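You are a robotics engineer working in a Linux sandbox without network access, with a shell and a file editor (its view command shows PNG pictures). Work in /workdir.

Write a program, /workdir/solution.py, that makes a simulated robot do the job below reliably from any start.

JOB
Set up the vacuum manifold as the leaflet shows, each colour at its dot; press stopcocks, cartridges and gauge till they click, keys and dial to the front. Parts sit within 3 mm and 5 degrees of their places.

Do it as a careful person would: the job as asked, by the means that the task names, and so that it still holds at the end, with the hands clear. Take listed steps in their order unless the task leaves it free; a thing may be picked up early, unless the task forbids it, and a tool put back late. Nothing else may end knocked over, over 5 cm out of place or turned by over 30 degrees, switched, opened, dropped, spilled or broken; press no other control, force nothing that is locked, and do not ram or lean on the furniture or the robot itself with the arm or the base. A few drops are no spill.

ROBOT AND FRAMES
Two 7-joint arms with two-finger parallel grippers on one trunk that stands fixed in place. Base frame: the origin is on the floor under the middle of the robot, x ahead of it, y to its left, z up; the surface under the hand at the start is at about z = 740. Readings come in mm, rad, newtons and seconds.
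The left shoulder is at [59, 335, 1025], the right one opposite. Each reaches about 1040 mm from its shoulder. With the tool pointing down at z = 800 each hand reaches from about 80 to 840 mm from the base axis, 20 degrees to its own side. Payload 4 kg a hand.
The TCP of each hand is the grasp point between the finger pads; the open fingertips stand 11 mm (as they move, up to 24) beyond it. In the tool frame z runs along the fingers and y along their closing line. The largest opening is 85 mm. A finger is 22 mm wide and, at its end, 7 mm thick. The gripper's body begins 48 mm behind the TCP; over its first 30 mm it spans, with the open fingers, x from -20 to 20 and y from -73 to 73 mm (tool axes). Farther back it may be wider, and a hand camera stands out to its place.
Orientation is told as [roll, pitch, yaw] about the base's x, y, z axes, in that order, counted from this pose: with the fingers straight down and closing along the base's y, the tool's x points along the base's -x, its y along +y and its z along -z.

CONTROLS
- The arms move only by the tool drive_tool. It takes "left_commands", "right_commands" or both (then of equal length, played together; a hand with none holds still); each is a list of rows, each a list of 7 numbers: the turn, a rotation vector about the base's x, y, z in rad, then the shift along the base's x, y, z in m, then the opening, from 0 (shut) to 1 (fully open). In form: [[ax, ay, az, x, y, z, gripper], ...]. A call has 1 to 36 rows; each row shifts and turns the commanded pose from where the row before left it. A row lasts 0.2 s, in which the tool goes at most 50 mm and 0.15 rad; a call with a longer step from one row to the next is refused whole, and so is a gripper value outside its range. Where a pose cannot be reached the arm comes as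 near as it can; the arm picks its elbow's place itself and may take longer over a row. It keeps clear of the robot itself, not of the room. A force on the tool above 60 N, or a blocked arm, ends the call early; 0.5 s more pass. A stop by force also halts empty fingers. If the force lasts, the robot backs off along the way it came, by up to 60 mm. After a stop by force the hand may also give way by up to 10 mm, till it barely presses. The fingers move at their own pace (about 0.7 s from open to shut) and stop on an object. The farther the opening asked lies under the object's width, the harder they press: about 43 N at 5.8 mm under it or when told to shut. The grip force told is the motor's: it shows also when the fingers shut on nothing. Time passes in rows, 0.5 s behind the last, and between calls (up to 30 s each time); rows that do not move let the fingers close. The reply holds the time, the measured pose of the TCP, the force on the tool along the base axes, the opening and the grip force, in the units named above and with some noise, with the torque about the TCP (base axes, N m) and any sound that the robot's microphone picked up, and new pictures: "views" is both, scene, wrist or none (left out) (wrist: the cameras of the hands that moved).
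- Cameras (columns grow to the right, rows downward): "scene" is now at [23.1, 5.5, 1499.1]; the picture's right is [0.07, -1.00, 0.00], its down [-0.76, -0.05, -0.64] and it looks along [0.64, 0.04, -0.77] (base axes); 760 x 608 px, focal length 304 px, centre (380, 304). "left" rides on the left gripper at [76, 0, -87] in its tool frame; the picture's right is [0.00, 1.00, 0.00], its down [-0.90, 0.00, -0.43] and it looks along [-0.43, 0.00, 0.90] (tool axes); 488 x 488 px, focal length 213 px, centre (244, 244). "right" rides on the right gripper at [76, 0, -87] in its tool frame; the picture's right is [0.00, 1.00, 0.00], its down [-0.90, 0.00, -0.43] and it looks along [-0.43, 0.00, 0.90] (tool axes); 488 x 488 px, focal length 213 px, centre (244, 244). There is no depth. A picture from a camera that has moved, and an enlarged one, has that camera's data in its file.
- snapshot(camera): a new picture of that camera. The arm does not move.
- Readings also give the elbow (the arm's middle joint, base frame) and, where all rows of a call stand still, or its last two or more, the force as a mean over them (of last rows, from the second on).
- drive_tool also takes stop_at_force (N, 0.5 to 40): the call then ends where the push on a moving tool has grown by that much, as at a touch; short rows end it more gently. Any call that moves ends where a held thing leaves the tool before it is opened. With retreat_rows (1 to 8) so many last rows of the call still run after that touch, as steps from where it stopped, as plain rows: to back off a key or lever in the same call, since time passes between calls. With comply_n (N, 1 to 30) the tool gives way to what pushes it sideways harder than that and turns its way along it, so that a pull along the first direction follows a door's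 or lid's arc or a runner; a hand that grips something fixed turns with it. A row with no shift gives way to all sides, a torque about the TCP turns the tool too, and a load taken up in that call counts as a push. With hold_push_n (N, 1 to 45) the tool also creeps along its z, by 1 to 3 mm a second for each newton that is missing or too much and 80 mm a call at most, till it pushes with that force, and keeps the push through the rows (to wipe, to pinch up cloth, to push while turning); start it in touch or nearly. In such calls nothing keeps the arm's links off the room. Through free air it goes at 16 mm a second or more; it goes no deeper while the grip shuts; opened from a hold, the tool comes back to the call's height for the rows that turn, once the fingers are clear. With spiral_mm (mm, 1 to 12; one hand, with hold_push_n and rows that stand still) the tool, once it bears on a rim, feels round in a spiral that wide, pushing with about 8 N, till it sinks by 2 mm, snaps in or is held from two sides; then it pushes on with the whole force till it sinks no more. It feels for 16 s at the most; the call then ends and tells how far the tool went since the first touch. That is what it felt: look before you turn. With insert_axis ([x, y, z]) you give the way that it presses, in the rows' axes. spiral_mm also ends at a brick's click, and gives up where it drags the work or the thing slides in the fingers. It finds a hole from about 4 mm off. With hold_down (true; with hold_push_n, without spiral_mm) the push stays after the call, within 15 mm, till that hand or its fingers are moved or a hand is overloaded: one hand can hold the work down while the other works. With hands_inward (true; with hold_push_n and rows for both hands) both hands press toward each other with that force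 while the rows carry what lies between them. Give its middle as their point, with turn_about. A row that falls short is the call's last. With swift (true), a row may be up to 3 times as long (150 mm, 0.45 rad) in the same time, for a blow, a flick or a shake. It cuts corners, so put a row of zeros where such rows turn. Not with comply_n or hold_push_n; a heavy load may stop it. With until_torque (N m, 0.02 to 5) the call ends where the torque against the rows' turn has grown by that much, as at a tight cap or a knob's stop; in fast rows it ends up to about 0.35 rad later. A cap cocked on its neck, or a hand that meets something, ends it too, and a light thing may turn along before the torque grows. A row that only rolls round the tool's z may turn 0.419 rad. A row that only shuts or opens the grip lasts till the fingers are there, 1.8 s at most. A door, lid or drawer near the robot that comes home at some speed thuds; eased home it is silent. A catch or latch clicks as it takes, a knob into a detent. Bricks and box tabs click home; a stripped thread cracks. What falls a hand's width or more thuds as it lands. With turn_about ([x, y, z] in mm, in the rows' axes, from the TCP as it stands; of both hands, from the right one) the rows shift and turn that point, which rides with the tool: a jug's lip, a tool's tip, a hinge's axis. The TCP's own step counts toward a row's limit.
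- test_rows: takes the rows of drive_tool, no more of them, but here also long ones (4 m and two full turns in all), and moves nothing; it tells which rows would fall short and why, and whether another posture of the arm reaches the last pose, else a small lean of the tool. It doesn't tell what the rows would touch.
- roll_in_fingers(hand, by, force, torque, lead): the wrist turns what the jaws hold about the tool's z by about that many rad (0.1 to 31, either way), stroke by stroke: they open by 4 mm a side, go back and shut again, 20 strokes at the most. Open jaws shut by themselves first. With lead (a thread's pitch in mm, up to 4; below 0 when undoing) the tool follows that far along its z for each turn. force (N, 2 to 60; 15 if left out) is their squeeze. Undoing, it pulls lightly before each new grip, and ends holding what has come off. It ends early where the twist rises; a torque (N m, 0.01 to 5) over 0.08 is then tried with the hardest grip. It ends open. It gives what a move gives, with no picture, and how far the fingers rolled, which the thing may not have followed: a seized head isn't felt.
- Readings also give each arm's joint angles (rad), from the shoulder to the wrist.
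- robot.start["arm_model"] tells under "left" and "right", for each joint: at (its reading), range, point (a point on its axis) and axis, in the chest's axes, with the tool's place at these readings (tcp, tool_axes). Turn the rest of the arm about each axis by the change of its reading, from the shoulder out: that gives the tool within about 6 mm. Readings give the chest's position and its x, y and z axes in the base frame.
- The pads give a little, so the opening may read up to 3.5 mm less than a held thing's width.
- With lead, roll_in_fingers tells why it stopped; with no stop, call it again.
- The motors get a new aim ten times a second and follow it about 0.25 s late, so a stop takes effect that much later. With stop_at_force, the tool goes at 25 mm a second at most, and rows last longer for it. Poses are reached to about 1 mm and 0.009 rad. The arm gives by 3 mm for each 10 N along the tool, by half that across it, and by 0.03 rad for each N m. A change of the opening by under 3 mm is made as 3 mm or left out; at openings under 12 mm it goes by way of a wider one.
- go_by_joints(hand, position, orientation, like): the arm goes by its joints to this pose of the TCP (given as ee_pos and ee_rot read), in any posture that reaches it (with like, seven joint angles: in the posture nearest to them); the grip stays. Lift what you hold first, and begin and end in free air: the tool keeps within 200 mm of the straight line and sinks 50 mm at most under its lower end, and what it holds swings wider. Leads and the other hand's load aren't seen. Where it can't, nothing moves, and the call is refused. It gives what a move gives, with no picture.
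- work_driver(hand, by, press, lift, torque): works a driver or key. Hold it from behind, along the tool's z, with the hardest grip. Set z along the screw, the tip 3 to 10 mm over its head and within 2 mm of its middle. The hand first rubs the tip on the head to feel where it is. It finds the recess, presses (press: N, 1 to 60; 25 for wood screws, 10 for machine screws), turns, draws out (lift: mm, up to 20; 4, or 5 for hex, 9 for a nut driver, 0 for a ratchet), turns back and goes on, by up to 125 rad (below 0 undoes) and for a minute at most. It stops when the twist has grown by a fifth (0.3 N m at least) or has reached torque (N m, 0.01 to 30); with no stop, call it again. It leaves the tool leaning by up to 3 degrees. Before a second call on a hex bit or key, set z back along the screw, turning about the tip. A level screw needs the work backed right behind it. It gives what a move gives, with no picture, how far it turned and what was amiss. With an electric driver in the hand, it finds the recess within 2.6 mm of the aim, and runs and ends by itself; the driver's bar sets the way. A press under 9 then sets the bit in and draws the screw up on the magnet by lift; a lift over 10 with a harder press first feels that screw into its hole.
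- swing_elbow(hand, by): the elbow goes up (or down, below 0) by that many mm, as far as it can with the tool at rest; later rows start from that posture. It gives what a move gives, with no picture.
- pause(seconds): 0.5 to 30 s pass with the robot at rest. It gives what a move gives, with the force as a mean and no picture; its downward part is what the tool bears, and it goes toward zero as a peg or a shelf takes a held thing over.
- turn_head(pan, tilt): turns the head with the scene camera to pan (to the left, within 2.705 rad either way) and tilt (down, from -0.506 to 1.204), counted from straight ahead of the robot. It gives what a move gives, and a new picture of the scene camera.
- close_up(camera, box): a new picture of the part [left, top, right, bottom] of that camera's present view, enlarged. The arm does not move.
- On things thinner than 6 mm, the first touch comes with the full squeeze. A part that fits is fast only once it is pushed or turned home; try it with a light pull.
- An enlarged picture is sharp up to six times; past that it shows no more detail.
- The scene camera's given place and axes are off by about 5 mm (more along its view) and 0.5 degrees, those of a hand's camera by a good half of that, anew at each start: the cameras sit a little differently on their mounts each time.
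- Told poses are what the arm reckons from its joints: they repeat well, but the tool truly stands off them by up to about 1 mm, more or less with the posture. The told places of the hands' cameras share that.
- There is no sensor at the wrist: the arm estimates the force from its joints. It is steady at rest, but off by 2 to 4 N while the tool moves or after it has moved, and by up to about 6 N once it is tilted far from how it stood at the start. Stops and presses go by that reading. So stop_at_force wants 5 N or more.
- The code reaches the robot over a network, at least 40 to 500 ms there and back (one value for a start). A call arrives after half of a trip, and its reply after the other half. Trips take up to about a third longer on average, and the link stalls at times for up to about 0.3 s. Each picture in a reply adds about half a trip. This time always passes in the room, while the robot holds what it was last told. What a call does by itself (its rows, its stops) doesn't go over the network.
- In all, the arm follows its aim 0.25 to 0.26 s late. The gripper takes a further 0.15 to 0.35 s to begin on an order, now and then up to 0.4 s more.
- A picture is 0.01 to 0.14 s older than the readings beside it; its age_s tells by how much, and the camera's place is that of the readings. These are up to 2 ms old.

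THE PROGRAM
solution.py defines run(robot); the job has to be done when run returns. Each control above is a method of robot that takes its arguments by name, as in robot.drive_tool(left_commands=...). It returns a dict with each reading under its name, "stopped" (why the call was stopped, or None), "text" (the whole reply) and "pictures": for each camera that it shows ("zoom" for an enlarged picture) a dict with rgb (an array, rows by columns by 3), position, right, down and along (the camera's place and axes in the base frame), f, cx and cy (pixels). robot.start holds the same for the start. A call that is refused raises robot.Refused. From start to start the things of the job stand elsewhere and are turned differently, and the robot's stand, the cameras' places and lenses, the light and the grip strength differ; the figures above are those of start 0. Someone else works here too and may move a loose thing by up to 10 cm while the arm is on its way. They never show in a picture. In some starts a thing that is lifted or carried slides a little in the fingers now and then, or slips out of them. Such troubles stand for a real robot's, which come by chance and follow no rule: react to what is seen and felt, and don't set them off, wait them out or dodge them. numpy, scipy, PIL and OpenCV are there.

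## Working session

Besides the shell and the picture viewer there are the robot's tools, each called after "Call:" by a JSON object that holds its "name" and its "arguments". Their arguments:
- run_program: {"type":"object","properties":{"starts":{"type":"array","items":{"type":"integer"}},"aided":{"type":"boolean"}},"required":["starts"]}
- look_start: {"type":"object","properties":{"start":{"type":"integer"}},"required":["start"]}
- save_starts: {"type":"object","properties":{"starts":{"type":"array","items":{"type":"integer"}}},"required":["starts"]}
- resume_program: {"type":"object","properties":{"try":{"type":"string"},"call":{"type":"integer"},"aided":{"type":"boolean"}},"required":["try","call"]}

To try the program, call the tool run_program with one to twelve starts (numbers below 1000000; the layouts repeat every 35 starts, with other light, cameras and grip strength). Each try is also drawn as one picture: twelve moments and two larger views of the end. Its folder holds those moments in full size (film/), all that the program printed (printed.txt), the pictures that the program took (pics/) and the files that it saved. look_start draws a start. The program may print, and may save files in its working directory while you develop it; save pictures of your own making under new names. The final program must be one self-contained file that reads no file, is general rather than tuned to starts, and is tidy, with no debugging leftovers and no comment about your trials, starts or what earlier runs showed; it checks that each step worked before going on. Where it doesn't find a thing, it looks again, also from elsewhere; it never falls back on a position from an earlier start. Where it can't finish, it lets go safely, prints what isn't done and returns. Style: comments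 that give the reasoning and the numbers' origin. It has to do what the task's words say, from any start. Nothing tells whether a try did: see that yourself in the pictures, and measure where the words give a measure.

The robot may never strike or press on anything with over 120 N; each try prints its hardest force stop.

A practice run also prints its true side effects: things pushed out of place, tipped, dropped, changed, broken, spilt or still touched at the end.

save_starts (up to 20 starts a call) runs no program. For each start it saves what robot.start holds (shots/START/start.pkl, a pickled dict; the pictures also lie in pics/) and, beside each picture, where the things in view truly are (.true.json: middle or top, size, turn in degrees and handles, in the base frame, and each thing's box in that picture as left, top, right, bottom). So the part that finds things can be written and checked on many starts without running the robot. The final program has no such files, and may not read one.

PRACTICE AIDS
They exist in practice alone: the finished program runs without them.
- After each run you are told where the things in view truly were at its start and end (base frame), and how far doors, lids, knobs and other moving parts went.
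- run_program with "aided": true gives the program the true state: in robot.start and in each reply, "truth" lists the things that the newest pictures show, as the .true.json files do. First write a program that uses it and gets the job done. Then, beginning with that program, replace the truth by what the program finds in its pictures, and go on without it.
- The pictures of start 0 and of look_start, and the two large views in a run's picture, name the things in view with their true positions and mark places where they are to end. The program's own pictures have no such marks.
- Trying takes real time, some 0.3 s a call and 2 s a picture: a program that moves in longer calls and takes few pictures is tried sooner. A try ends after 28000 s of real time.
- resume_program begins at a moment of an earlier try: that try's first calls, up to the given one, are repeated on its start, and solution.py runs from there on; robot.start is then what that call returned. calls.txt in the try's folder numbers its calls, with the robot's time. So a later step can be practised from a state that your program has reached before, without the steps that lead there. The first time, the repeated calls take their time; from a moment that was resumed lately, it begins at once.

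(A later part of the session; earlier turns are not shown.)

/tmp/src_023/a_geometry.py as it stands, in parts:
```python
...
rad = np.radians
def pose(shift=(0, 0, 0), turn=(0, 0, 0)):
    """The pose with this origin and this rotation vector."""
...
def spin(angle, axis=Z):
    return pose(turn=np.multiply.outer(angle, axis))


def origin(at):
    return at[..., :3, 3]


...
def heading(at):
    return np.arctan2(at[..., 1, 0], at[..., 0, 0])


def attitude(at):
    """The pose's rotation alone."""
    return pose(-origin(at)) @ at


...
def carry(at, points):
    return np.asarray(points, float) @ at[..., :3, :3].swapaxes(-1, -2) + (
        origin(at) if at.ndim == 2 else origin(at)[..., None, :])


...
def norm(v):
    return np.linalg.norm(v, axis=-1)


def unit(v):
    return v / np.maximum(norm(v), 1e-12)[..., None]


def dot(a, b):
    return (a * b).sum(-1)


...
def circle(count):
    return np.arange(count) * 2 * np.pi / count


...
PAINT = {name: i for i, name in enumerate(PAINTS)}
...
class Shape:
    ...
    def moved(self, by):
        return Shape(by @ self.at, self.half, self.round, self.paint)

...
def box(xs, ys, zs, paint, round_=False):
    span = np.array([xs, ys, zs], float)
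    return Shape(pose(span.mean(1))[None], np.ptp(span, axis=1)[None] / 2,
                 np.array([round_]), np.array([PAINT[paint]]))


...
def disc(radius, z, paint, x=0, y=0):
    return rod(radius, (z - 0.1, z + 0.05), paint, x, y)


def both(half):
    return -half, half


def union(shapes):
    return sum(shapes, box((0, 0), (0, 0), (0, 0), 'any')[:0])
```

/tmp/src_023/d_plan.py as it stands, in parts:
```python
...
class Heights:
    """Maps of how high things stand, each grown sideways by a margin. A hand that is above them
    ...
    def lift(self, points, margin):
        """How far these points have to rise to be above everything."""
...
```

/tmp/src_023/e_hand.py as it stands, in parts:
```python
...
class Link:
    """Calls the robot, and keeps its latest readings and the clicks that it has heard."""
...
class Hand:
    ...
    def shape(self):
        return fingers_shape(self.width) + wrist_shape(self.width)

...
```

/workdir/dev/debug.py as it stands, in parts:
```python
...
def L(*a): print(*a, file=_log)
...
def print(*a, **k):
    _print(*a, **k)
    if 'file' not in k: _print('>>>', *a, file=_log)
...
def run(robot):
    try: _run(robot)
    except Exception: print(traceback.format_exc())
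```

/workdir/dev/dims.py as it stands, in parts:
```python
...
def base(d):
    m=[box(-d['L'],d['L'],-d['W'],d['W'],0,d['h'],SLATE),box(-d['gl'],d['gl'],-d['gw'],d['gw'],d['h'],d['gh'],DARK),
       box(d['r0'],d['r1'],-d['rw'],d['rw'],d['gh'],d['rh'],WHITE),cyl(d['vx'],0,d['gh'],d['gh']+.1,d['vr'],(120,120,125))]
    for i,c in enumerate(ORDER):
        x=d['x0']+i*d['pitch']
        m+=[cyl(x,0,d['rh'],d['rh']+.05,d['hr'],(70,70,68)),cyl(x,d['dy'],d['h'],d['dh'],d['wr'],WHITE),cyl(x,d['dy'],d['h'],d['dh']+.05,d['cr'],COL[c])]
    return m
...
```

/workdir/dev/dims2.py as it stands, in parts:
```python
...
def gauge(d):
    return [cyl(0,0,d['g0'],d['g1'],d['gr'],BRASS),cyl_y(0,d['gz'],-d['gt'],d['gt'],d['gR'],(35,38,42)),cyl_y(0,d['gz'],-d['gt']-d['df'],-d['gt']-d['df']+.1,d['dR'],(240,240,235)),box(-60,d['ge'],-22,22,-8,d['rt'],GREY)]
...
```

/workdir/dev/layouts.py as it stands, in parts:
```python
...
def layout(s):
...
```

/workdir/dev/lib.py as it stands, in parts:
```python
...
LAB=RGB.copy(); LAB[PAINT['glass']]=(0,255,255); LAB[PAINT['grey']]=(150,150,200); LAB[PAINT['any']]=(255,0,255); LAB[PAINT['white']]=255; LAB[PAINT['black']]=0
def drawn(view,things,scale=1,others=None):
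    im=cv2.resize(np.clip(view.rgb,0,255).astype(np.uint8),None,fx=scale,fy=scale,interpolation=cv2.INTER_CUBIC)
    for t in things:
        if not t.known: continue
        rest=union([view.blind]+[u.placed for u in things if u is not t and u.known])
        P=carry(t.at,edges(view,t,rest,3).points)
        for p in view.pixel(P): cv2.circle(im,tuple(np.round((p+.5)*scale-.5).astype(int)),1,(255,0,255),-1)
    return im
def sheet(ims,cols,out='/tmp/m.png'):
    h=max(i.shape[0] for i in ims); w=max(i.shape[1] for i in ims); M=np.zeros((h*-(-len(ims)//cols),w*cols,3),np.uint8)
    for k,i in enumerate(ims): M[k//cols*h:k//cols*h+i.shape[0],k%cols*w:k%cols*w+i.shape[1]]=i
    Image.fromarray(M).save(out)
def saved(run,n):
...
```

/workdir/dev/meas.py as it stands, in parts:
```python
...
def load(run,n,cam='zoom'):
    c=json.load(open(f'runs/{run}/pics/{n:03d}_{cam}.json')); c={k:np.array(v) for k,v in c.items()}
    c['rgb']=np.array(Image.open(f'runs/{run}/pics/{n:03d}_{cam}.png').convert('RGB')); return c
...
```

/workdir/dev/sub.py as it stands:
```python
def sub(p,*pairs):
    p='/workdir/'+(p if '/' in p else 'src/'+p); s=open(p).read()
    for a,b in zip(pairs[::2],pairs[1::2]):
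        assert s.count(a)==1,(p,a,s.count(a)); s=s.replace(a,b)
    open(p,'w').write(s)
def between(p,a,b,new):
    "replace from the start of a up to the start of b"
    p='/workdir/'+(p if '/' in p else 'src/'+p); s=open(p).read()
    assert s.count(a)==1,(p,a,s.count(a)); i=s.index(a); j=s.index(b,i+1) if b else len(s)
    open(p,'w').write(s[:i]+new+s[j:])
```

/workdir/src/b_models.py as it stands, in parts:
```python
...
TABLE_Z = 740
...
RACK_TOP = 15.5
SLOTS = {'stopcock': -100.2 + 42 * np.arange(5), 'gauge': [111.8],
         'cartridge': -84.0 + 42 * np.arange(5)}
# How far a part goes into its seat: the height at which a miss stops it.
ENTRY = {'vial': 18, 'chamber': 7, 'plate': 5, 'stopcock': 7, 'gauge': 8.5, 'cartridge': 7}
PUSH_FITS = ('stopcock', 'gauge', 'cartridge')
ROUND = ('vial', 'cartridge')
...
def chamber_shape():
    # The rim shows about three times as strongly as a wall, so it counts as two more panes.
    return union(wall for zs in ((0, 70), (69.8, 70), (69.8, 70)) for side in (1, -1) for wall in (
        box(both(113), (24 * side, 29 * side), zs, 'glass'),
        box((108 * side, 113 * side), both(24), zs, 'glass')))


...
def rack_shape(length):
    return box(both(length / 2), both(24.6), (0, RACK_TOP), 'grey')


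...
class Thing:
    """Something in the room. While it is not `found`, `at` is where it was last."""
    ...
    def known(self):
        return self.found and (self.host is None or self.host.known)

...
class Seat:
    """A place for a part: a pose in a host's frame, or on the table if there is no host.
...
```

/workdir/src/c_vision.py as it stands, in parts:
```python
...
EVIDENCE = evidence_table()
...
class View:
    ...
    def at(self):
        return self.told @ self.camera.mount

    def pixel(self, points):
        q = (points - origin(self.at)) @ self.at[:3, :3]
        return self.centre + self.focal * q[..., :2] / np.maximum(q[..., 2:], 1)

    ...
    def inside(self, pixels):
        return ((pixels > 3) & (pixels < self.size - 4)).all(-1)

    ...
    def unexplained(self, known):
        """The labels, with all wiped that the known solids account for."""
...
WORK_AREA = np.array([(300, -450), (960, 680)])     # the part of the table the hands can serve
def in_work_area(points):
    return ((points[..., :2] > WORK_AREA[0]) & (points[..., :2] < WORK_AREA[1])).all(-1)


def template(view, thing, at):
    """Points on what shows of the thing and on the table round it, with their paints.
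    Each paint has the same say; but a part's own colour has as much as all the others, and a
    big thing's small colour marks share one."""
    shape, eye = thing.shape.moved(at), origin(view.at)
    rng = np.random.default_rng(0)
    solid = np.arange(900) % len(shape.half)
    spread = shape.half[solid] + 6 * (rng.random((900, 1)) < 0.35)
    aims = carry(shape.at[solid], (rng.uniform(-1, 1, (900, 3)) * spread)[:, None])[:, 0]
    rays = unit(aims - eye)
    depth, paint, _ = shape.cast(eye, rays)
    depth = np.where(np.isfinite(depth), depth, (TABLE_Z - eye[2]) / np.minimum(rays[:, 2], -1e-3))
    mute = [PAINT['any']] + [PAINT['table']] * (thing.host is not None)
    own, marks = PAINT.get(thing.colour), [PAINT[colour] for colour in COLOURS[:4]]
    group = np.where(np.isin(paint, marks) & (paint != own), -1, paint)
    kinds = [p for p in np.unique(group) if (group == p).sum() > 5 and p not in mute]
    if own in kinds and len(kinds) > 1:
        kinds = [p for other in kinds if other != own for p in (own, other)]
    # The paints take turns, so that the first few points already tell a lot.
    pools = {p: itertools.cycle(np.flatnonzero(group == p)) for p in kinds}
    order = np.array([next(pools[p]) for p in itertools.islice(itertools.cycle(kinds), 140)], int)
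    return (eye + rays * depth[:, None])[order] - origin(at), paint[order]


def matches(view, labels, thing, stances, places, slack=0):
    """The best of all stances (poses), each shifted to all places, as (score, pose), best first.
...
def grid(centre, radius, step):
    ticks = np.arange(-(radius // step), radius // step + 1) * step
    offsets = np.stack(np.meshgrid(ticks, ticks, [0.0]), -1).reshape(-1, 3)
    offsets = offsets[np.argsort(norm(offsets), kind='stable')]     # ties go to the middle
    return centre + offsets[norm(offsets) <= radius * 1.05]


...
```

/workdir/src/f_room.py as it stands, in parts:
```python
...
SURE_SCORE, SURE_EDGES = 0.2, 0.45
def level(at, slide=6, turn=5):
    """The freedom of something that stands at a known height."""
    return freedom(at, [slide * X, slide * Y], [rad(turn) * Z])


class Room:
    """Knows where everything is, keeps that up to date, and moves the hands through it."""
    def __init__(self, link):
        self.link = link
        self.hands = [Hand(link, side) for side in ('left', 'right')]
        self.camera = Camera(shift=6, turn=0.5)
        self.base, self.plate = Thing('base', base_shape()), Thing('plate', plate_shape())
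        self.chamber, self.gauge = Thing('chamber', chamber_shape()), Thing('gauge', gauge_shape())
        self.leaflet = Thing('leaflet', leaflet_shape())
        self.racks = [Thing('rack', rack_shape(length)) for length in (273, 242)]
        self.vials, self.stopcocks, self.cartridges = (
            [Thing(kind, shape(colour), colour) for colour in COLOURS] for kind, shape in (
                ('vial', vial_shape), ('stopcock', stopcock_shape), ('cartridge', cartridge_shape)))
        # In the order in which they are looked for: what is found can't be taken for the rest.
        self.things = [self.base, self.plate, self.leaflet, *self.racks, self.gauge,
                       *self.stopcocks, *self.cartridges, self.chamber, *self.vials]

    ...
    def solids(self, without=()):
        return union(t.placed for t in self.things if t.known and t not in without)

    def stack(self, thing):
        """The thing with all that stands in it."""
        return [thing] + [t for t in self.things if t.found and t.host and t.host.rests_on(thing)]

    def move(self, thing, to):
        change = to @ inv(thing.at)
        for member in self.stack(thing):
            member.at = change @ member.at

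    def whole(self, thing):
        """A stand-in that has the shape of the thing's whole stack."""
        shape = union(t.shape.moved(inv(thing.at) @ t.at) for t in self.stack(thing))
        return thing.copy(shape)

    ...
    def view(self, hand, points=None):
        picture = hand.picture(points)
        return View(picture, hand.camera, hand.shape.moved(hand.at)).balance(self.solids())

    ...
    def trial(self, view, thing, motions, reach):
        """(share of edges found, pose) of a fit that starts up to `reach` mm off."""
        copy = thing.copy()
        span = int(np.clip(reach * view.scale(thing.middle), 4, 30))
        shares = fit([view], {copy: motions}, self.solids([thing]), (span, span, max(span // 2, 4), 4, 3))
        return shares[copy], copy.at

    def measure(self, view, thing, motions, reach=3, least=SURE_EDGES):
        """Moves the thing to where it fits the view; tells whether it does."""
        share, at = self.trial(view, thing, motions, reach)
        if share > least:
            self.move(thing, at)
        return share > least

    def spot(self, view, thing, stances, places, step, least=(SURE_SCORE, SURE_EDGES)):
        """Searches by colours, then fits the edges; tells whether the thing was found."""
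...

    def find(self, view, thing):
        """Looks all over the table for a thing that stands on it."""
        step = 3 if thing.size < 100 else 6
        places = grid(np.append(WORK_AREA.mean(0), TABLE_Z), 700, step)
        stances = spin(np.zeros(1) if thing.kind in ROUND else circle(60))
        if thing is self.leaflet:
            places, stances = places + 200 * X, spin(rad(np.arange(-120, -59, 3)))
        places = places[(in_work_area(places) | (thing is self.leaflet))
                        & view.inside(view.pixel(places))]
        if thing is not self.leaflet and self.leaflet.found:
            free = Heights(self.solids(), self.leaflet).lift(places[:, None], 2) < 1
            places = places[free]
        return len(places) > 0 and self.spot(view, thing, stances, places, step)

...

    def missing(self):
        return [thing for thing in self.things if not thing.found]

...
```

View /tmp/m.png

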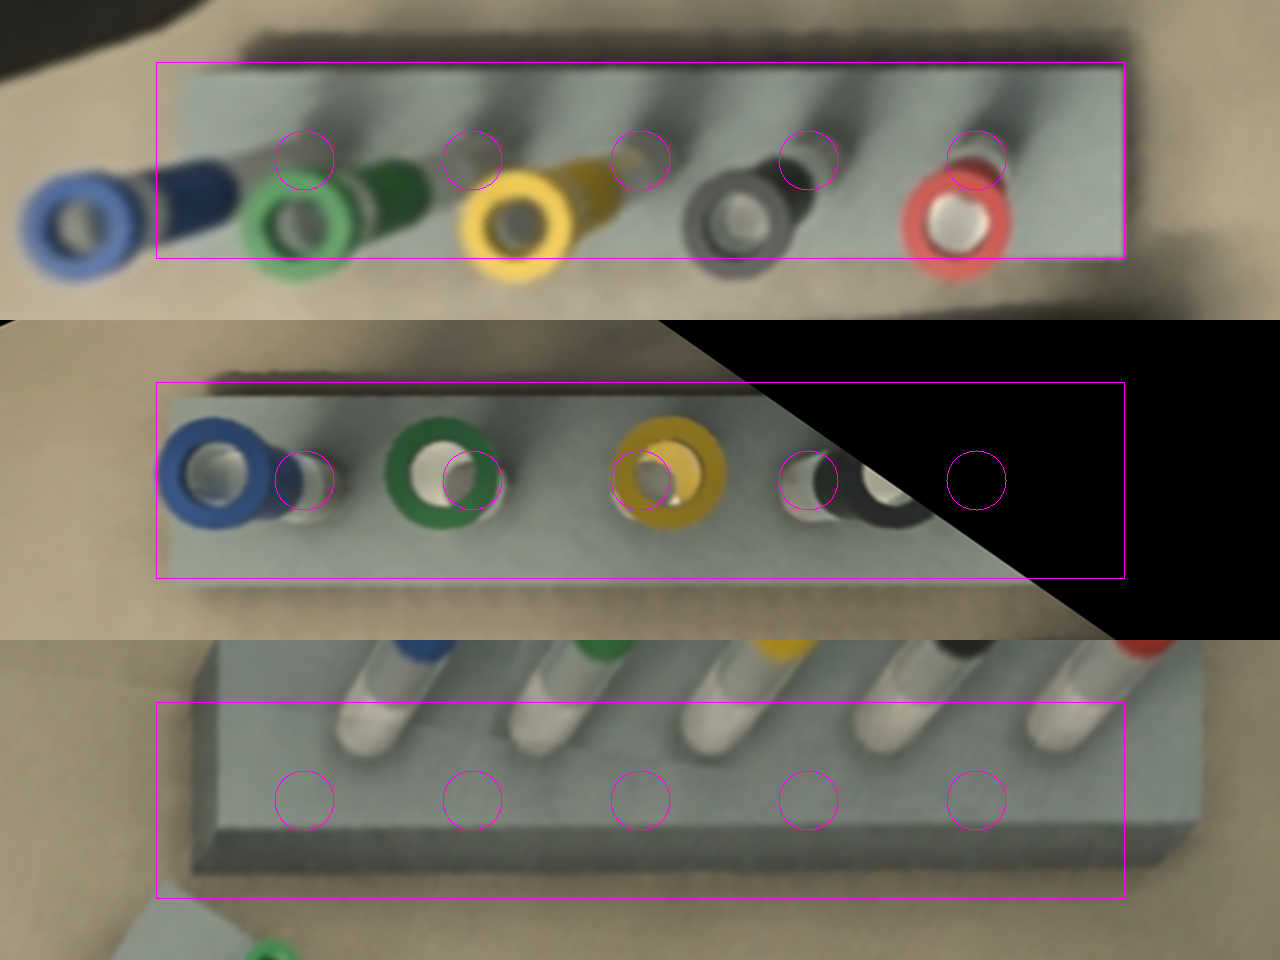

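```bash
cd /workdir; python3 - <<'EOF'
exec(open('/workdir/dev/sub.py').read())
sub('b_models.py','''SLOTS = {'stopcock': -100.2 + 42 * np.arange(5), 'gauge': [111.8],
         'cartridge': -84.0 + 42 * np.arange(5)}
''','''# The racks by their lengths: the holes for stopcocks and gauge, and those for cartridges.
SLOTS = {273: [*(-100.2 + 42 * np.arange(5)), 111.8], 242: -84.0 + 42 * np.arange(5)}
''','''    return box(both(length / 2), both(24.6), (0, RACK_TOP), 'grey')
''','''    return union([box(both(length / 2), both(24.6), (0, RACK_TOP), 'grey')]
                 + [disc(3.8, RACK_TOP, 'hole', x) for x in SLOTS[length][:5]])
''')
sub('c_vision.py','''    mute = [PAINT['any']] + [PAINT['table']] * (thing.host is not None)
''','''    mute = [PAINT['any'], PAINT['hole']] + [PAINT['table']] * (thing.host is not None)
''')
sub('f_room.py','''        self.racks = [Thing('rack', rack_shape(length)) for length in (273, 242)]
''','''        self.racks = [Thing('rack', rack_shape(length)) for length in SLOTS]
''','''        copy = thing.copy()
''','''        # A rack's shadow looks much like the rack, so what stands in it is measured with it.
        copy = self.whole(thing) if thing.kind == 'rack' else thing.copy()
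''','''self.solids([thing]), (span, span''','''self.solids(self.stack(thing) if thing.kind == 'rack' else [thing]), (span, span''')
between('f_room.py','    def find(self, view, thing):','    def missing(self):','''    def find(self, view, thing, least=(SURE_SCORE, SURE_EDGES)):
        """Looks all over the table for a thing that stands on it."""
        step = 3 if thing.size < 100 else 6
        places = grid(np.append(WORK_AREA.mean(0), TABLE_Z), 700, step)
        stances = spin(np.zeros(1) if thing.kind in ROUND else circle(60))
        if thing is self.leaflet:
            places, stances = places + 200 * X, spin(rad(np.arange(-120, -59, 3)))
        places = places[(in_work_area(places) | (thing is self.leaflet))
                        & view.inside(view.pixel(places))]
        if thing is not self.leaflet and self.leaflet.found:
            free = Heights(self.solids(), self.leaflet).lift(places[:, None], 2) < 1
            places = places[free]
        return len(places) > 0 and self.spot(view, thing, stances, places, step, least)

    def find_rack(self, view, rack, parts):
        """Finds a rack as it is stocked, and which part is in which slot. It takes three of
        them to make sure of a rack."""
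        def slot(x, part):
            return pose((x, 0, RACK_TOP - ENTRY[part.kind]))

        holes = SLOTS[round(rack.size)]
        if not rack.found:
            # The long rack is told from the short one, and end from end, by its gauge.
            bare = rack.copy(rack.shape + union(t.shape.moved(slot(holes[-1], t))
                                                for t in parts if t is self.gauge))
            if not self.find(view, bare, least=(SURE_SCORE, 0)):
                return
            rack.at = bare.at
        labels = view.unexplained(self.solids([rack, *parts]))
        for part in parts:
            part.host = rack
        best = [[matches(view, labels, part, [attitude(rack.at)],
                         grid(origin(rack.at @ slot(x, part)), 15, 1.5), 1)[0] for x in holes]
                for part in parts]
        scores = np.array([[score for score, _ in row] for row in best])
        pairs = [(i, k) for i, k in zip(*linear_sum_assignment(-scores)) if scores[i, k] > SURE_SCORE]
        if len(pairs) < 3:
            return
        offsets = [origin(best[i][k][1]) - origin(rack.at @ slot(holes[k], parts[i])) for i, k in pairs]
        rack.found = True
        self.move(rack, pose(np.median(offsets, 0)) @ rack.at)
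        for i, k in pairs:
            parts[i].home = Seat(rack, slot(holes[k], parts[i]), turns=24)
            parts[i].at, parts[i].found = parts[i].home.at, True
        self.measure(view, rack, level(rack.at), reach=5)

    def take_stock(self, view):
        """Looks in this view for all that is not known."""
        stock = dict(zip(self.racks, ([self.gauge, *self.stopcocks], self.cartridges)))
        for thing in self.things:
            if any(part.home is None for part in stock.get(thing, ())):
                self.find_rack(view, thing, stock[thing])
            elif not thing.found and (thing.home or thing.kind not in PUSH_FITS):
                self.find(view, thing)

''')
EOF
cat > dev/tstock.py <<'EOF'
from lib import *
from layouts import layout
import os,time,pickle,re
os.chdir('/workdir')
class Rb: Refused=Exception; start=pickle.load(open('/workdir/shots/0/start.pkl','rb'))
for spec in sys.argv[1:]:
    run,*n=spec.split(':'); s=int(run.split('start')[1])%35; L=layout(s)
    n=int(n[0]) if n else min(int(os.path.basename(f)[:3]) for f in glob.glob(f'runs/{run}/ov/*.pkl'))
    v,old=saved(run,n); room=Room(Link(Rb)); t0=time.time()
    if n>11:
        for t,o in zip(room.things,old.things):
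            if t.kind not in PUSH_FITS+('rack',): t.at,t.found=o.at,o.found
    room.take_stock(v); off=(origin(room.base.at)-L['base'][0])*(n<=11); out=[]
    for t in room.things:
        k=' '.join(t.name.split()[::-1])
        if not t.found: out.append(f'{t.name} MISSING')
        elif k in L: e=norm((origin(t.at)-L[k][0]-off)[:2]); out.append(f'{t.kind[0]}{e:.0f}'+(' WRONG' if e>9 else ''))
        elif t.kind=='rack': out.append(f'R{room.trial(v,t,level(t.at),3)[0]:.2f}')
    print(spec,f'{time.time()-t0:.0f}s',*out,flush=True)
EOF
python3 dev/tstock.py 023_start17 023_start17:24 023_start17:26 023_start3 023_start4 023_start7 023_start8 023_start9 022_start0 022_start1 022_start2
```

```text
023_start17 15s b0 p5 R0.90 R0.87 g3 s1 s1 s0 s2 s1 c2 c1 c1 c1 c1 c2 v1 v2 v3 v2 v2
023_start17:24 2s b10 WRONG p15 WRONG R0.74 R0.30 g4 s3 s3 s4 s3 s3 red cartridge MISSING c5 c2 c2 c8 c11 WRONG v9 v12 WRONG v12 WRONG v13 WRONG v12 WRONG
023_start17:26 2s b10 WRONG p15 WRONG R0.23 rack MISSING g3 s5 yellow stopcock MISSING s7 blue stopcock MISSING black stopcock MISSING red cartridge MISSING yellow cartridge MISSING green cartridge MISSING blue cartridge MISSING black cartridge MISSING c11 WRONG v9 v12 WRONG v12 WRONG v13 WRONG v12 WRONG
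023_start3 16s b0 p4 R0.84 R0.88 g5 s2 s3 s2 s4 s3 c5 c3 c3 c2 c4 c5 v2 v3 v6 v2 v2
023_start4 15s b0 p4 R0.68 R0.64 g7 s5 s5 s5 s5 s5 c7 c7 c7 c7 c7 c6 v8 v3 v3 v3 v3
023_start7 15s b0 p10 WRONG R0.62 R0.61 g7 s6 s6 s6 s6 s6 c9 c9 c9 c9 c9 c7 v8 v12 WRONG v11 WRONG v8 v11 WRONG
023_start8 15s b0 p3 R0.82 R0.79 g2 s0 s1 s0 s1 s1 red cartridge MISSING c0 c0 c1 c0 c2 v1 v2 v2 v1 v1
023_start9 15s b0 p2 R0.88 R0.84 g3 s3 s3 s3 s3 s3 c4 c4 c4 c4 c4 c3 v1 v2 v1 v1 v1
022_start0 15s b0 p1 R0.88 R0.84 g4 s2 s2 s2 s2 s2 c3 c2 c2 c2 c2 c1 v2 v2 v2 v1 v1
022_start1 15s b0 p2 R0.85 R0.85 g4 s2 s2 s2 s2 s2 c3 c2 c2 c1 c3 c2 v2 v3 v1 v2 v1
022_start2 16s b0 p2 R0.89 R0.85 g4 s3 s3 s3 s4 s3 c5 c4 c3 c3 c4 c2 v3 v2 v2 v2 v3
```

```bash
cd /workdir; cat > /tmp/d.py <<'EOF'
import sys; sys.path.insert(0,'/workdir/dev')
from lib import *
import lib,pickle
class Rb: Refused=Exception; start=pickle.load(open('/workdir/shots/0/start.pkl','rb'))
_l=linear_sum_assignment
def lsa(a): print((-a).round(2)); return _l(a)
lib.linear_sum_assignment=lsa
ims=[]
for run,n in (('023_start8',11),('023_start17',26)):
    v,old=saved(run,n); room=Room(Link(Rb))
    if n>11:
        for t,o in zip(room.things,old.things):
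            if t.kind not in PUSH_FITS+('rack',): t.at,t.found=o.at,o.found
    room.take_stock(v)
    print([(origin(r.at).round(),np.degrees(heading(r.at)).round()) for r in room.racks])
    im=drawn(v,room.things); lab=LAB[v.labels].astype(np.uint8)
    if n==11: p=v.pixel(origin(room.racks[1].at)).astype(int); c=np.s_[p[1]-150:p[1]+150,p[0]-244:p[0]+244]; im,lab=im[c],lab[c]
    ims+=[im,lab]
sheet(ims,2)
EOF
python3 /tmp/d.py
```

```text
[[-0.4  -0.39 -0.29 -0.16 -0.35  0.71]
 [-0.22  0.63 -0.26 -0.34 -0.26 -0.08]
 [-0.22 -0.31 -0.26  0.69 -0.26  0.12]
 [ 0.77 -0.31 -0.26 -0.34 -0.26 -0.08]
 [-0.21 -0.29 -0.1  -0.27  0.69 -0.03]
 [ 0.1  -0.14  0.7  -0.05  0.08  0.3 ]]
[[-0.34 -0.14 -0.14 -0.21 -0.03]
 [-0.34 -0.14 -0.14  0.78 -0.13]
 [-0.34 -0.14  0.83 -0.21 -0.13]
 [-0.21  0.8  -0.14 -0.21  0.08]
 [-0.12  0.07 -0.   -0.03  0.76]]
[(array([ 426., -119.,  740.]), np.float64(-80.0)), (array([538., -17., 740.]), np.float64(-75.0))]
[[-0.47 -0.64 -0.54  0.    0.01  0.71]
 [ 0.28  0.25 -0.18  0.    0.   -0.4 ]
 [ 0.28 -0.14 -0.18  0.02  0.   -0.4 ]
 [ 0.41 -0.14 -0.18  0.    0.   -0.4 ]
 [ 0.28 -0.12 -0.18  0.    0.   -0.38]
 [ 0.28  0.09  0.2   0.02  0.23  0.49]]
[[-0.47 -0.38 -0.33 -0.34 -0.23]
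 [-0.47 -0.38 -0.13  0.55 -0.29]
 [-0.47 -0.33  0.27 -0.34 -0.29]
 [-0.37  0.15 -0.31 -0.29 -0.24]
 [-0.47 -0.17 -0.03 -0.    0.17]]
[(array([ 542., -182.,  740.]), np.float64(-87.0)), (array([ 624., -156.,  740.]), np.float64(-86.0))]
```

View /tmp/m.png

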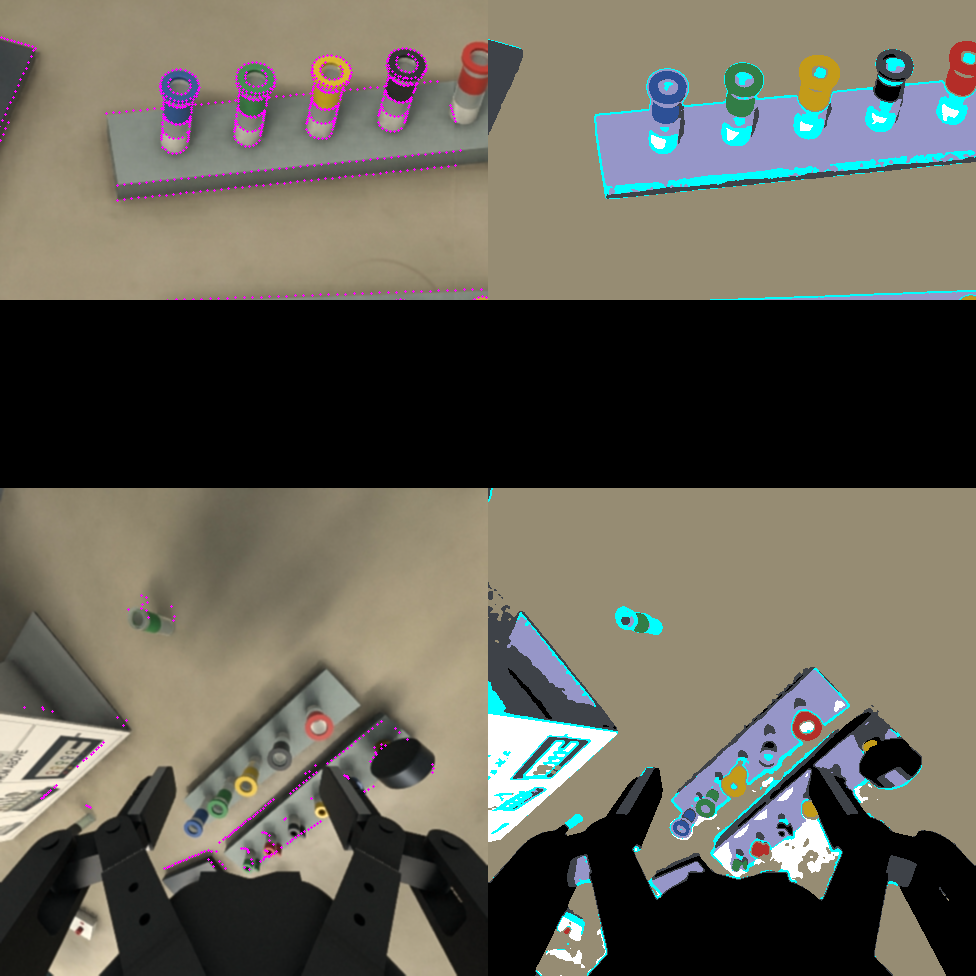

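```bash
cd /workdir; python3 - <<'EOF'
exec(open('/workdir/dev/sub.py').read())
sub('c_vision.py','''    solid = np.arange(900) % len(shape.half)
    spread = shape.half[solid] + 6 * (rng.random((900, 1)) < 0.35)
    aims = carry(shape.at[solid], (rng.uniform(-1, 1, (900, 3)) * spread)[:, None])[:, 0]
''','''    solid = np.resize(np.flatnonzero(shape.paint != PAINT['hole']), 900)
    aims = rng.uniform(-1, 1, (900, 3)) * shape.half[solid]
    # A third of them lie just outside, as many at the ends as at the sides.
    outside = np.eye(3)[rng.integers(0, 2, 900)] * (rng.random((900, 1)) < 0.35)
    aims += outside * (np.sign(aims) * (shape.half[solid] + rng.uniform(1, 7, (900, 1))) - aims)
    aims = carry(shape.at[solid], aims[:, None])[:, 0]
''')
EOF
python3 /tmp/d.py | tail -13; python3 dev/tstock.py 023_start17 023_start17:24 023_start3 023_start4 023_start7 023_start8 023_start9 022_start0 022_start1 022_start2
```

```text
[(array([ 426., -119.,  740.]), np.float64(-80.0)), (array([549., -58., 740.]), np.float64(105.0))]
[[-0.48 -0.63 -0.51 -0.03  0.01  0.8 ]
 [ 0.18  0.07 -0.34  0.01  0.   -0.41]
 [ 0.18 -0.29 -0.34  0.04  0.   -0.41]
 [ 0.3  -0.29 -0.34  0.01  0.   -0.41]
 [ 0.18 -0.29 -0.33  0.01  0.01 -0.39]
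 [ 0.18  0.01  0.16  0.04  0.24  0.52]]
[[-0.38 -0.32 -0.35 -0.3   0.38]
 [-0.38 -0.24  0.48 -0.3  -0.31]
 [-0.32  0.28 -0.35 -0.3  -0.31]
 [ 0.07 -0.3  -0.37 -0.24 -0.3 ]
 [-0.23 -0.05 -0.13  0.23  0.07]]
[(array([ 540., -188.,  740.]), np.float64(-85.0)), (array([ 622., -191.,  740.]), np.float64(-90.0))]
023_start17 16s b0 p5 R0.90 R0.87 g3 s1 s1 s0 s2 s1 c2 c1 c1 c1 c1 c2 v1 v2 v3 v2 v2
023_start17:24 2s b10 WRONG p15 WRONG R0.74 R0.67 g4 s3 s3 s4 s3 s3 c3 c3 c3 c3 c3 c11 WRONG v9 v12 WRONG v12 WRONG v13 WRONG v12 WRONG
023_start3 16s b0 p4 R0.83 R0.88 g5 s2 s3 s2 s4 s3 c4 c3 c3 c2 c4 c5 v2 v3 v6 v2 v2
023_start4 15s b0 p4 R0.68 R0.65 g7 s5 s5 s5 s5 s5 c6 c7 c7 c7 c7 c6 v8 v3 v3 v3 v3
023_start7 15s b0 p10 WRONG R0.59 R0.59 g8 s7 s6 s7 s6 s6 c9 c9 c9 c9 c9 chamber MISSING v8 v12 WRONG v11 WRONG v8 v11 WRONG
023_start8 14s b0 p3 R0.82 R0.87 g2 s0 s1 s0 s1 s1 c0 c0 c0 c1 c0 c2 v1 v2 v2 v1 v1
023_start9 15s b0 p2 R0.88 R0.85 g3 s3 s3 s3 s3 s3 c4 c4 c4 c4 c4 c3 v1 v2 v1 v1 v1
022_start0 15s b0 p1 R0.89 R0.84 g4 s2 s2 s2 s2 s2 c3 c2 c2 c2 c2 c1 v2 v2 v2 v1 v1
022_start1 15s b0 p2 R0.86 R0.85 g4 s2 s2 s2 s2 s2 c3 c2 c2 c1 c3 c2 v2 v3 v1 v2 v1
022_start2 16s b0 p2 R0.90 R0.86 g4 s3 s3 s3 s4 s3 c5 c4 c3 c3 c4 c2 v3 v2 v2 v2 v3
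```

```bash
cd /workdir; grep -E "chamber" runs/023_start7/log.txt | head -5 | cut -c1-150; cat > /tmp/d.py <<'EOF'
import sys; sys.path.insert(0,'/workdir/dev')
from lib import *
import lib,pickle
class Rb: Refused=Exception; start=pickle.load(open('/workdir/shots/0/start.pkl','rb'))
_s=search
def s2(view,labels,thing,*a):
    r=_s(view,labels,thing,*a); print(thing.name,round(float(r[0]),2),origin(r[1]).round(),np.degrees(heading(r[1])).round()); return r
lib.search=s2
_f=fit
def f2(*a,**k):
    q=_f(*a,**k); print('    q',[(round(float(v),2),origin(t.at).round()) for t,v in q.items()]); return q
lib.fit=f2
v,old=saved('023_start7',11); room=Room(Link(Rb)); room.take_stock(v)
EOF
python3 /tmp/d.py | grep -A1 -E "chamber|base|plate|rack"
```

```text
   search chamber 17296 0.71 [566. 383. 740.]
   fit chamber q0.48 d [-0.9  0.1  0. ] [0.  0.  0.9] at [565.1 383.1 740. ] 119.4 | err [19.1  2.1  0. ] yaw -179 tilt 0/0
   fit chamber q0.71 d [-0.8 -3.5  0. ] [ 0.   0.  -0.7] at [546.9 383.5 740. ] 118.7 | err [0.9 2.5 0. ] yaw -179 tilt 0/0
   search chamber 89 0.79 [550.8 384.  740. ]
   fit chamber q0.73 d [-3.8 -0.6  0. ] [ 0.   0.  -0.7] at [546.9 383.5 740. ] 118.7 | err [0.9 2.5 0. ] yaw -179 tilt 0/0
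base 0.66 [517.  86. 740.] 152.0
    q [(0.73, array([516.,  86., 740.]))]
plate 0.47 [791. 455. 740.] -1.0
    q [(0.76, array([787., 454., 740.]))]
--
rack 0.75 [ 570. -256.  740.] -108.0
    q [(0.68, array([ 570., -256.,  740.]))]
--
rack 0.6 [ 708. -250.  740.] 104.0
    q [(0.56, array([ 711., -249.,  740.]))]
--
chamber 0.8 [551. 373. 740.] -48.0
    q [(0.37, array([555., 376., 740.]))]
```

```bash
cd /workdir; cat > /tmp/d.py <<'EOF'
import sys; sys.path.insert(0,'/workdir/dev')
from lib import *
v,room=saved('023_start7',11); t=Thing('chamber',chamber_shape()); ims=[]
for at in (pose((551,373,740),rad(-48)*Z),pose((565,383,740),rad(119.4)*Z)):
    P,paint=template(v,t,at); q=v.pixel(P+origin(at))
    for src in (np.clip(v.rgb,0,255).astype(np.uint8),LAB[v.labels].astype(np.uint8)):
        im=src.copy()
        for p,k in zip(q,paint): cv2.circle(im,tuple(p.astype(int).tolist()),2,(255,0,0) if k==PAINT['table'] else (0,0,255),-1)
        p=v.pixel(np.array([560,380,775])).astype(int); ims.append(im[p[1]-200:p[1]+200,p[0]-260:p[0]+260])
    print(EVIDENCE[paint,v.labels[q[:,1].astype(int),q[:,0].astype(int)]].mean())
sheet(ims,2)
EOF
python3 /tmp/d.py
```

```text
0.7892857
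0.6571429
```

View /tmp/m.png

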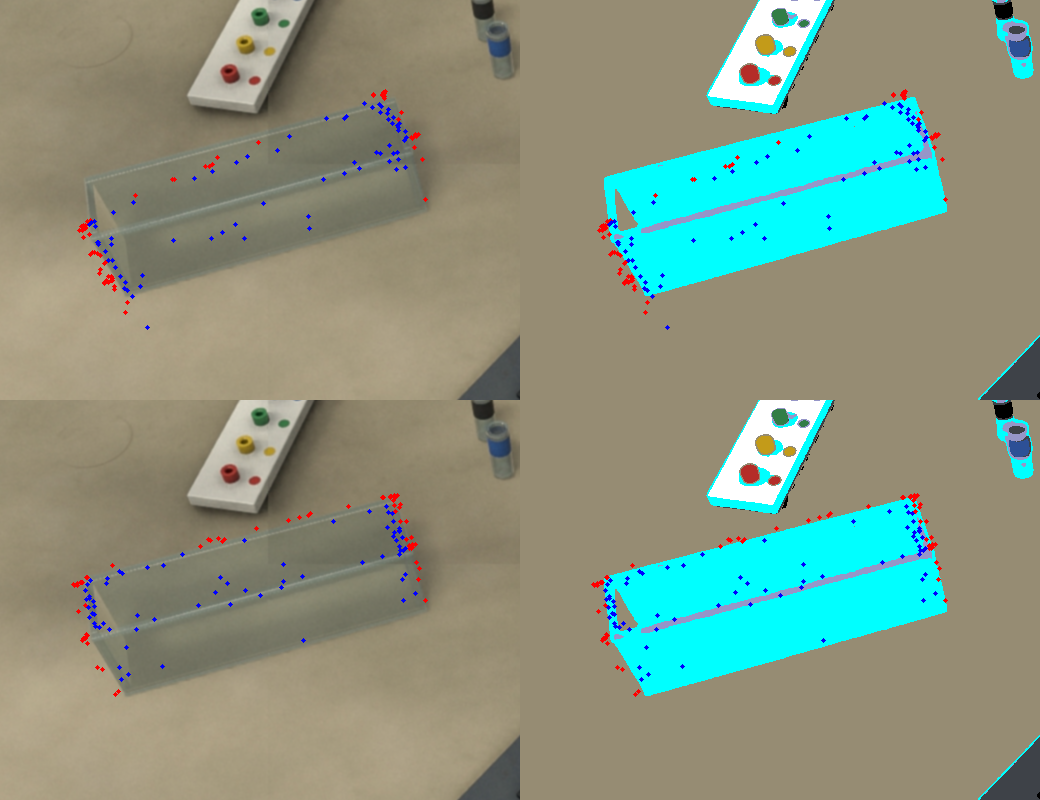

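```bash
cd /workdir; python3 - <<'EOF'
exec(open('/workdir/dev/sub.py').read())
between('c_vision.py','''    solid = np.resize(np.flatnonzero''','''    rays = unit(aims - eye)
    depth, paint, _''','''    # Half of the aims lie in the solids. The others lie 2 to 8 mm outside, as many at the ends
    # as at the sides, and mostly at the top and the foot, where the outline runs.
    inner = np.resize(np.flatnonzero(shape.paint != PAINT['hole']), 500)
    area = dot(shape.half, np.roll(shape.half, 1, 1))
    outer = rng.choice(len(area), 500, p=area / area.sum())
    within, around = rng.uniform(-1, 1, (2, 500, 3))
    face = np.eye(3)[rng.integers(0, 2, 500)] * np.sign(around)
    around = np.clip(around * (1, 1, 2) + face, -1, 1) * shape.half[outer] + face * rng.uniform(2, 8, (500, 1))
    aims = carry(shape.at[np.r_[inner, outer]], np.r_[within * shape.half[inner], around][:, None])[:, 0]
''')
EOF
python3 /tmp/d.py;  python3 dev/tstock.py 023_start17 023_start17:24 023_start3 023_start4 023_start7 023_start8 023_start9 022_start0 022_start1 022_start2
```

```text
0.8428571
0.6964286
023_start17 16s b0 p5 leaflet MISSING R0.89 R0.87 g3 s1 s1 s0 s2 s1 c2 c1 c1 c1 c1 c2 v1 v2 v3 v2 v2
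023_start17:24 2s b10 WRONG p15 WRONG R0.74 R0.67 g4 s3 s3 s4 s3 s3 c3 c3 c3 c3 c3 c11 WRONG v9 v12 WRONG v12 WRONG v13 WRONG v12 WRONG
023_start3 16s b0 p4 leaflet MISSING R0.83 R0.88 g5 s2 s3 s2 s4 s3 c5 c3 c3 c2 c4 c5 v2 v3 v6 v2 v2
023_start4 15s b0 p4 leaflet MISSING R0.68 R0.65 g7 s5 s5 s5 s5 s5 c6 c7 c7 c7 c7 c6 v8 v3 v3 v3 v3
023_start7 16s b0 p10 WRONG leaflet MISSING R0.58 R0.61 g8 s6 s6 s6 s6 s6 c9 c9 c9 c8 c9 chamber MISSING v8 v12 WRONG v11 WRONG v8 v11 WRONG
023_start8 16s b0 p3 leaflet MISSING R0.82 R0.86 g2 s0 s1 s0 s1 s1 c0 c0 c0 c1 c0 c2 v1 v2 v2 v1 v1
023_start9 17s b0 p2 leaflet MISSING R0.88 R0.85 g3 s3 s3 s3 s3 s3 c4 c4 c4 c4 c4 c3 v1 v2 v1 v1 v1
022_start0 16s b0 p1 leaflet MISSING R0.89 R0.84 g4 s2 s2 s2 s2 s2 c3 c2 c2 c2 c2 c1 v2 v2 v2 v1 v1
022_start1 16s b0 p2 leaflet MISSING R0.86 R0.85 g4 s2 s2 s2 s2 s2 c3 c2 c2 c1 c3 c2 v2 v3 v1 v2 v1
022_start2 16s b0 p2 leaflet MISSING R0.89 R0.85 g4 s3 s3 s3 s4 s3 c5 c4 c3 c3 c4 c2 v3 v2 v2 v2 v3
```

View /tmp/m.png

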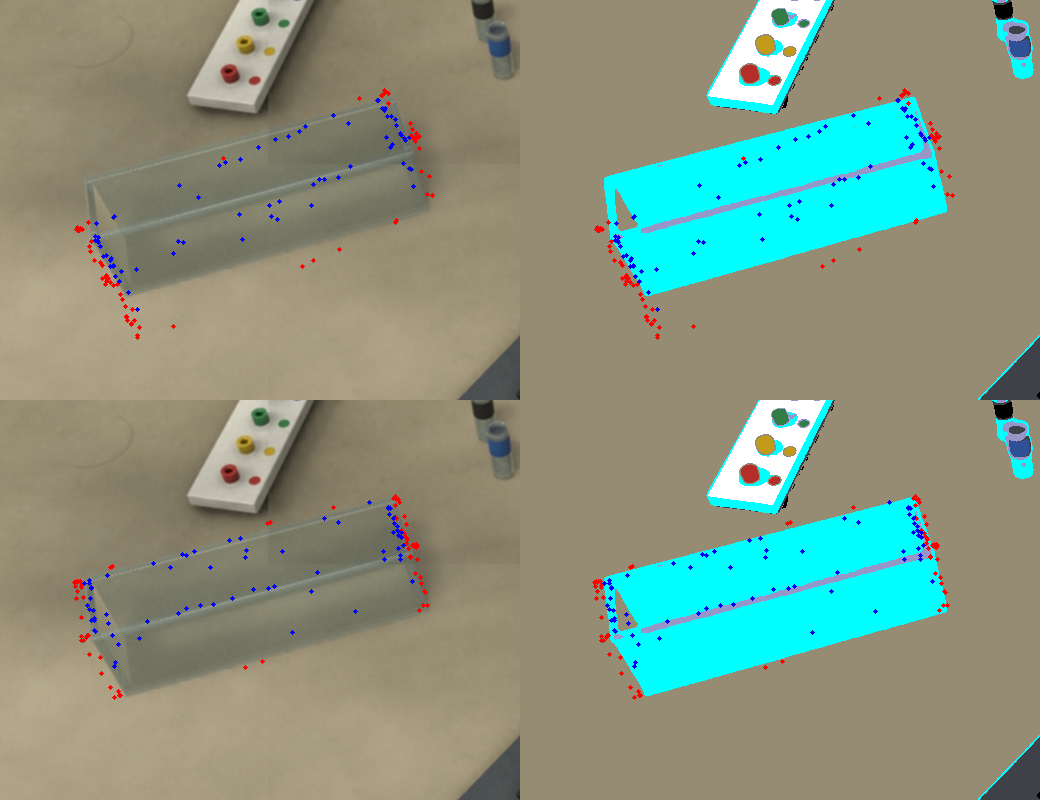

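```bash
cd /workdir; python3 - <<'EOF'
exec(open('/workdir/dev/sub.py').read())
between('c_vision.py','''    # Half of the aims lie in the solids.''','''    rays = unit(aims - eye)
    depth, paint, _''','''    solid = np.resize(np.flatnonzero(shape.paint != PAINT['hole']), 900)
    aims, luck = rng.uniform(-1, 1, (900, 3)), rng.random(900)
    # A third of the aims stray up to 7 mm outside, and some of those past a long thing's ends.
    aims[:, 0] = np.where((luck < 0.05) & (shape.half[solid, 0] > 100), np.sign(aims[:, 0]), aims[:, 0])
    aims *= shape.half[solid] + 7 * (luck[:, None] < 0.35)
    aims = carry(shape.at[solid], aims[:, None])[:, 0]
''')
EOF
python3 /tmp/d.py;  python3 dev/tstock.py 023_start17 023_start17:24 023_start17:26 023_start3 023_start4 023_start7 023_start8 023_start9 022_start0 022_start1 022_start2
```

```text
0.66071427
0.74642855
023_start17 15s b0 p5 R0.89 R0.87 g3 s1 s1 s0 s2 s1 c2 c1 c1 c1 c1 c2 v1 v2 v3 v2 v2
023_start17:24 2s b10 WRONG p15 WRONG R0.74 R0.67 g4 s3 s3 s4 s3 s3 c3 c3 c3 c3 c3 c11 WRONG v9 v12 WRONG v12 WRONG v13 WRONG v12 WRONG
023_start17:26 2s b10 WRONG p15 WRONG R0.63 rack MISSING g5 red stopcock MISSING yellow stopcock MISSING s3 blue stopcock MISSING s3 red cartridge MISSING yellow cartridge MISSING green cartridge MISSING blue cartridge MISSING black cartridge MISSING c11 WRONG v9 v12 WRONG v12 WRONG v13 WRONG v12 WRONG
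023_start3 16s b0 p4 R0.83 R0.87 g5 s2 s3 s2 s4 s3 c5 c3 c3 c2 c4 c5 v2 v3 v6 v2 v2
023_start4 16s b0 p4 R0.68 R0.65 g7 s5 s5 s5 s5 s5 c6 c7 c7 c7 c7 c6 v8 v3 v3 v3 v3
023_start7 15s b0 p10 WRONG R0.60 R0.61 g8 s6 s6 s6 s6 s6 c9 c9 c8 c8 c9 chamber MISSING v8 v12 WRONG v11 WRONG v8 v11 WRONG
023_start8 15s b0 p3 R0.82 R0.86 g2 s0 s1 s0 s1 s1 c0 c0 c0 c1 c0 c2 v1 v2 v2 v1 v1
023_start9 16s b0 p2 R0.89 R0.84 g3 s3 s3 s3 s3 s3 c4 c4 c4 c4 c4 c3 v1 v2 v1 v1 v1
022_start0 15s b0 p1 R0.88 R0.84 g4 s2 s2 s2 s2 s2 c3 c2 c2 c2 c2 c1 v2 v2 v2 v1 v1
022_start1 14s b0 p2 R0.86 R0.85 g4 s2 s2 s2 s2 s2 c3 c2 c2 c1 c3 c2 v2 v3 v1 v2 v1
022_start2 15s b0 p2 R0.90 R0.86 g4 s3 s3 s3 s4 s3 c5 c4 c3 c3 c4 c2 v3 v2 v2 v2 v3
```

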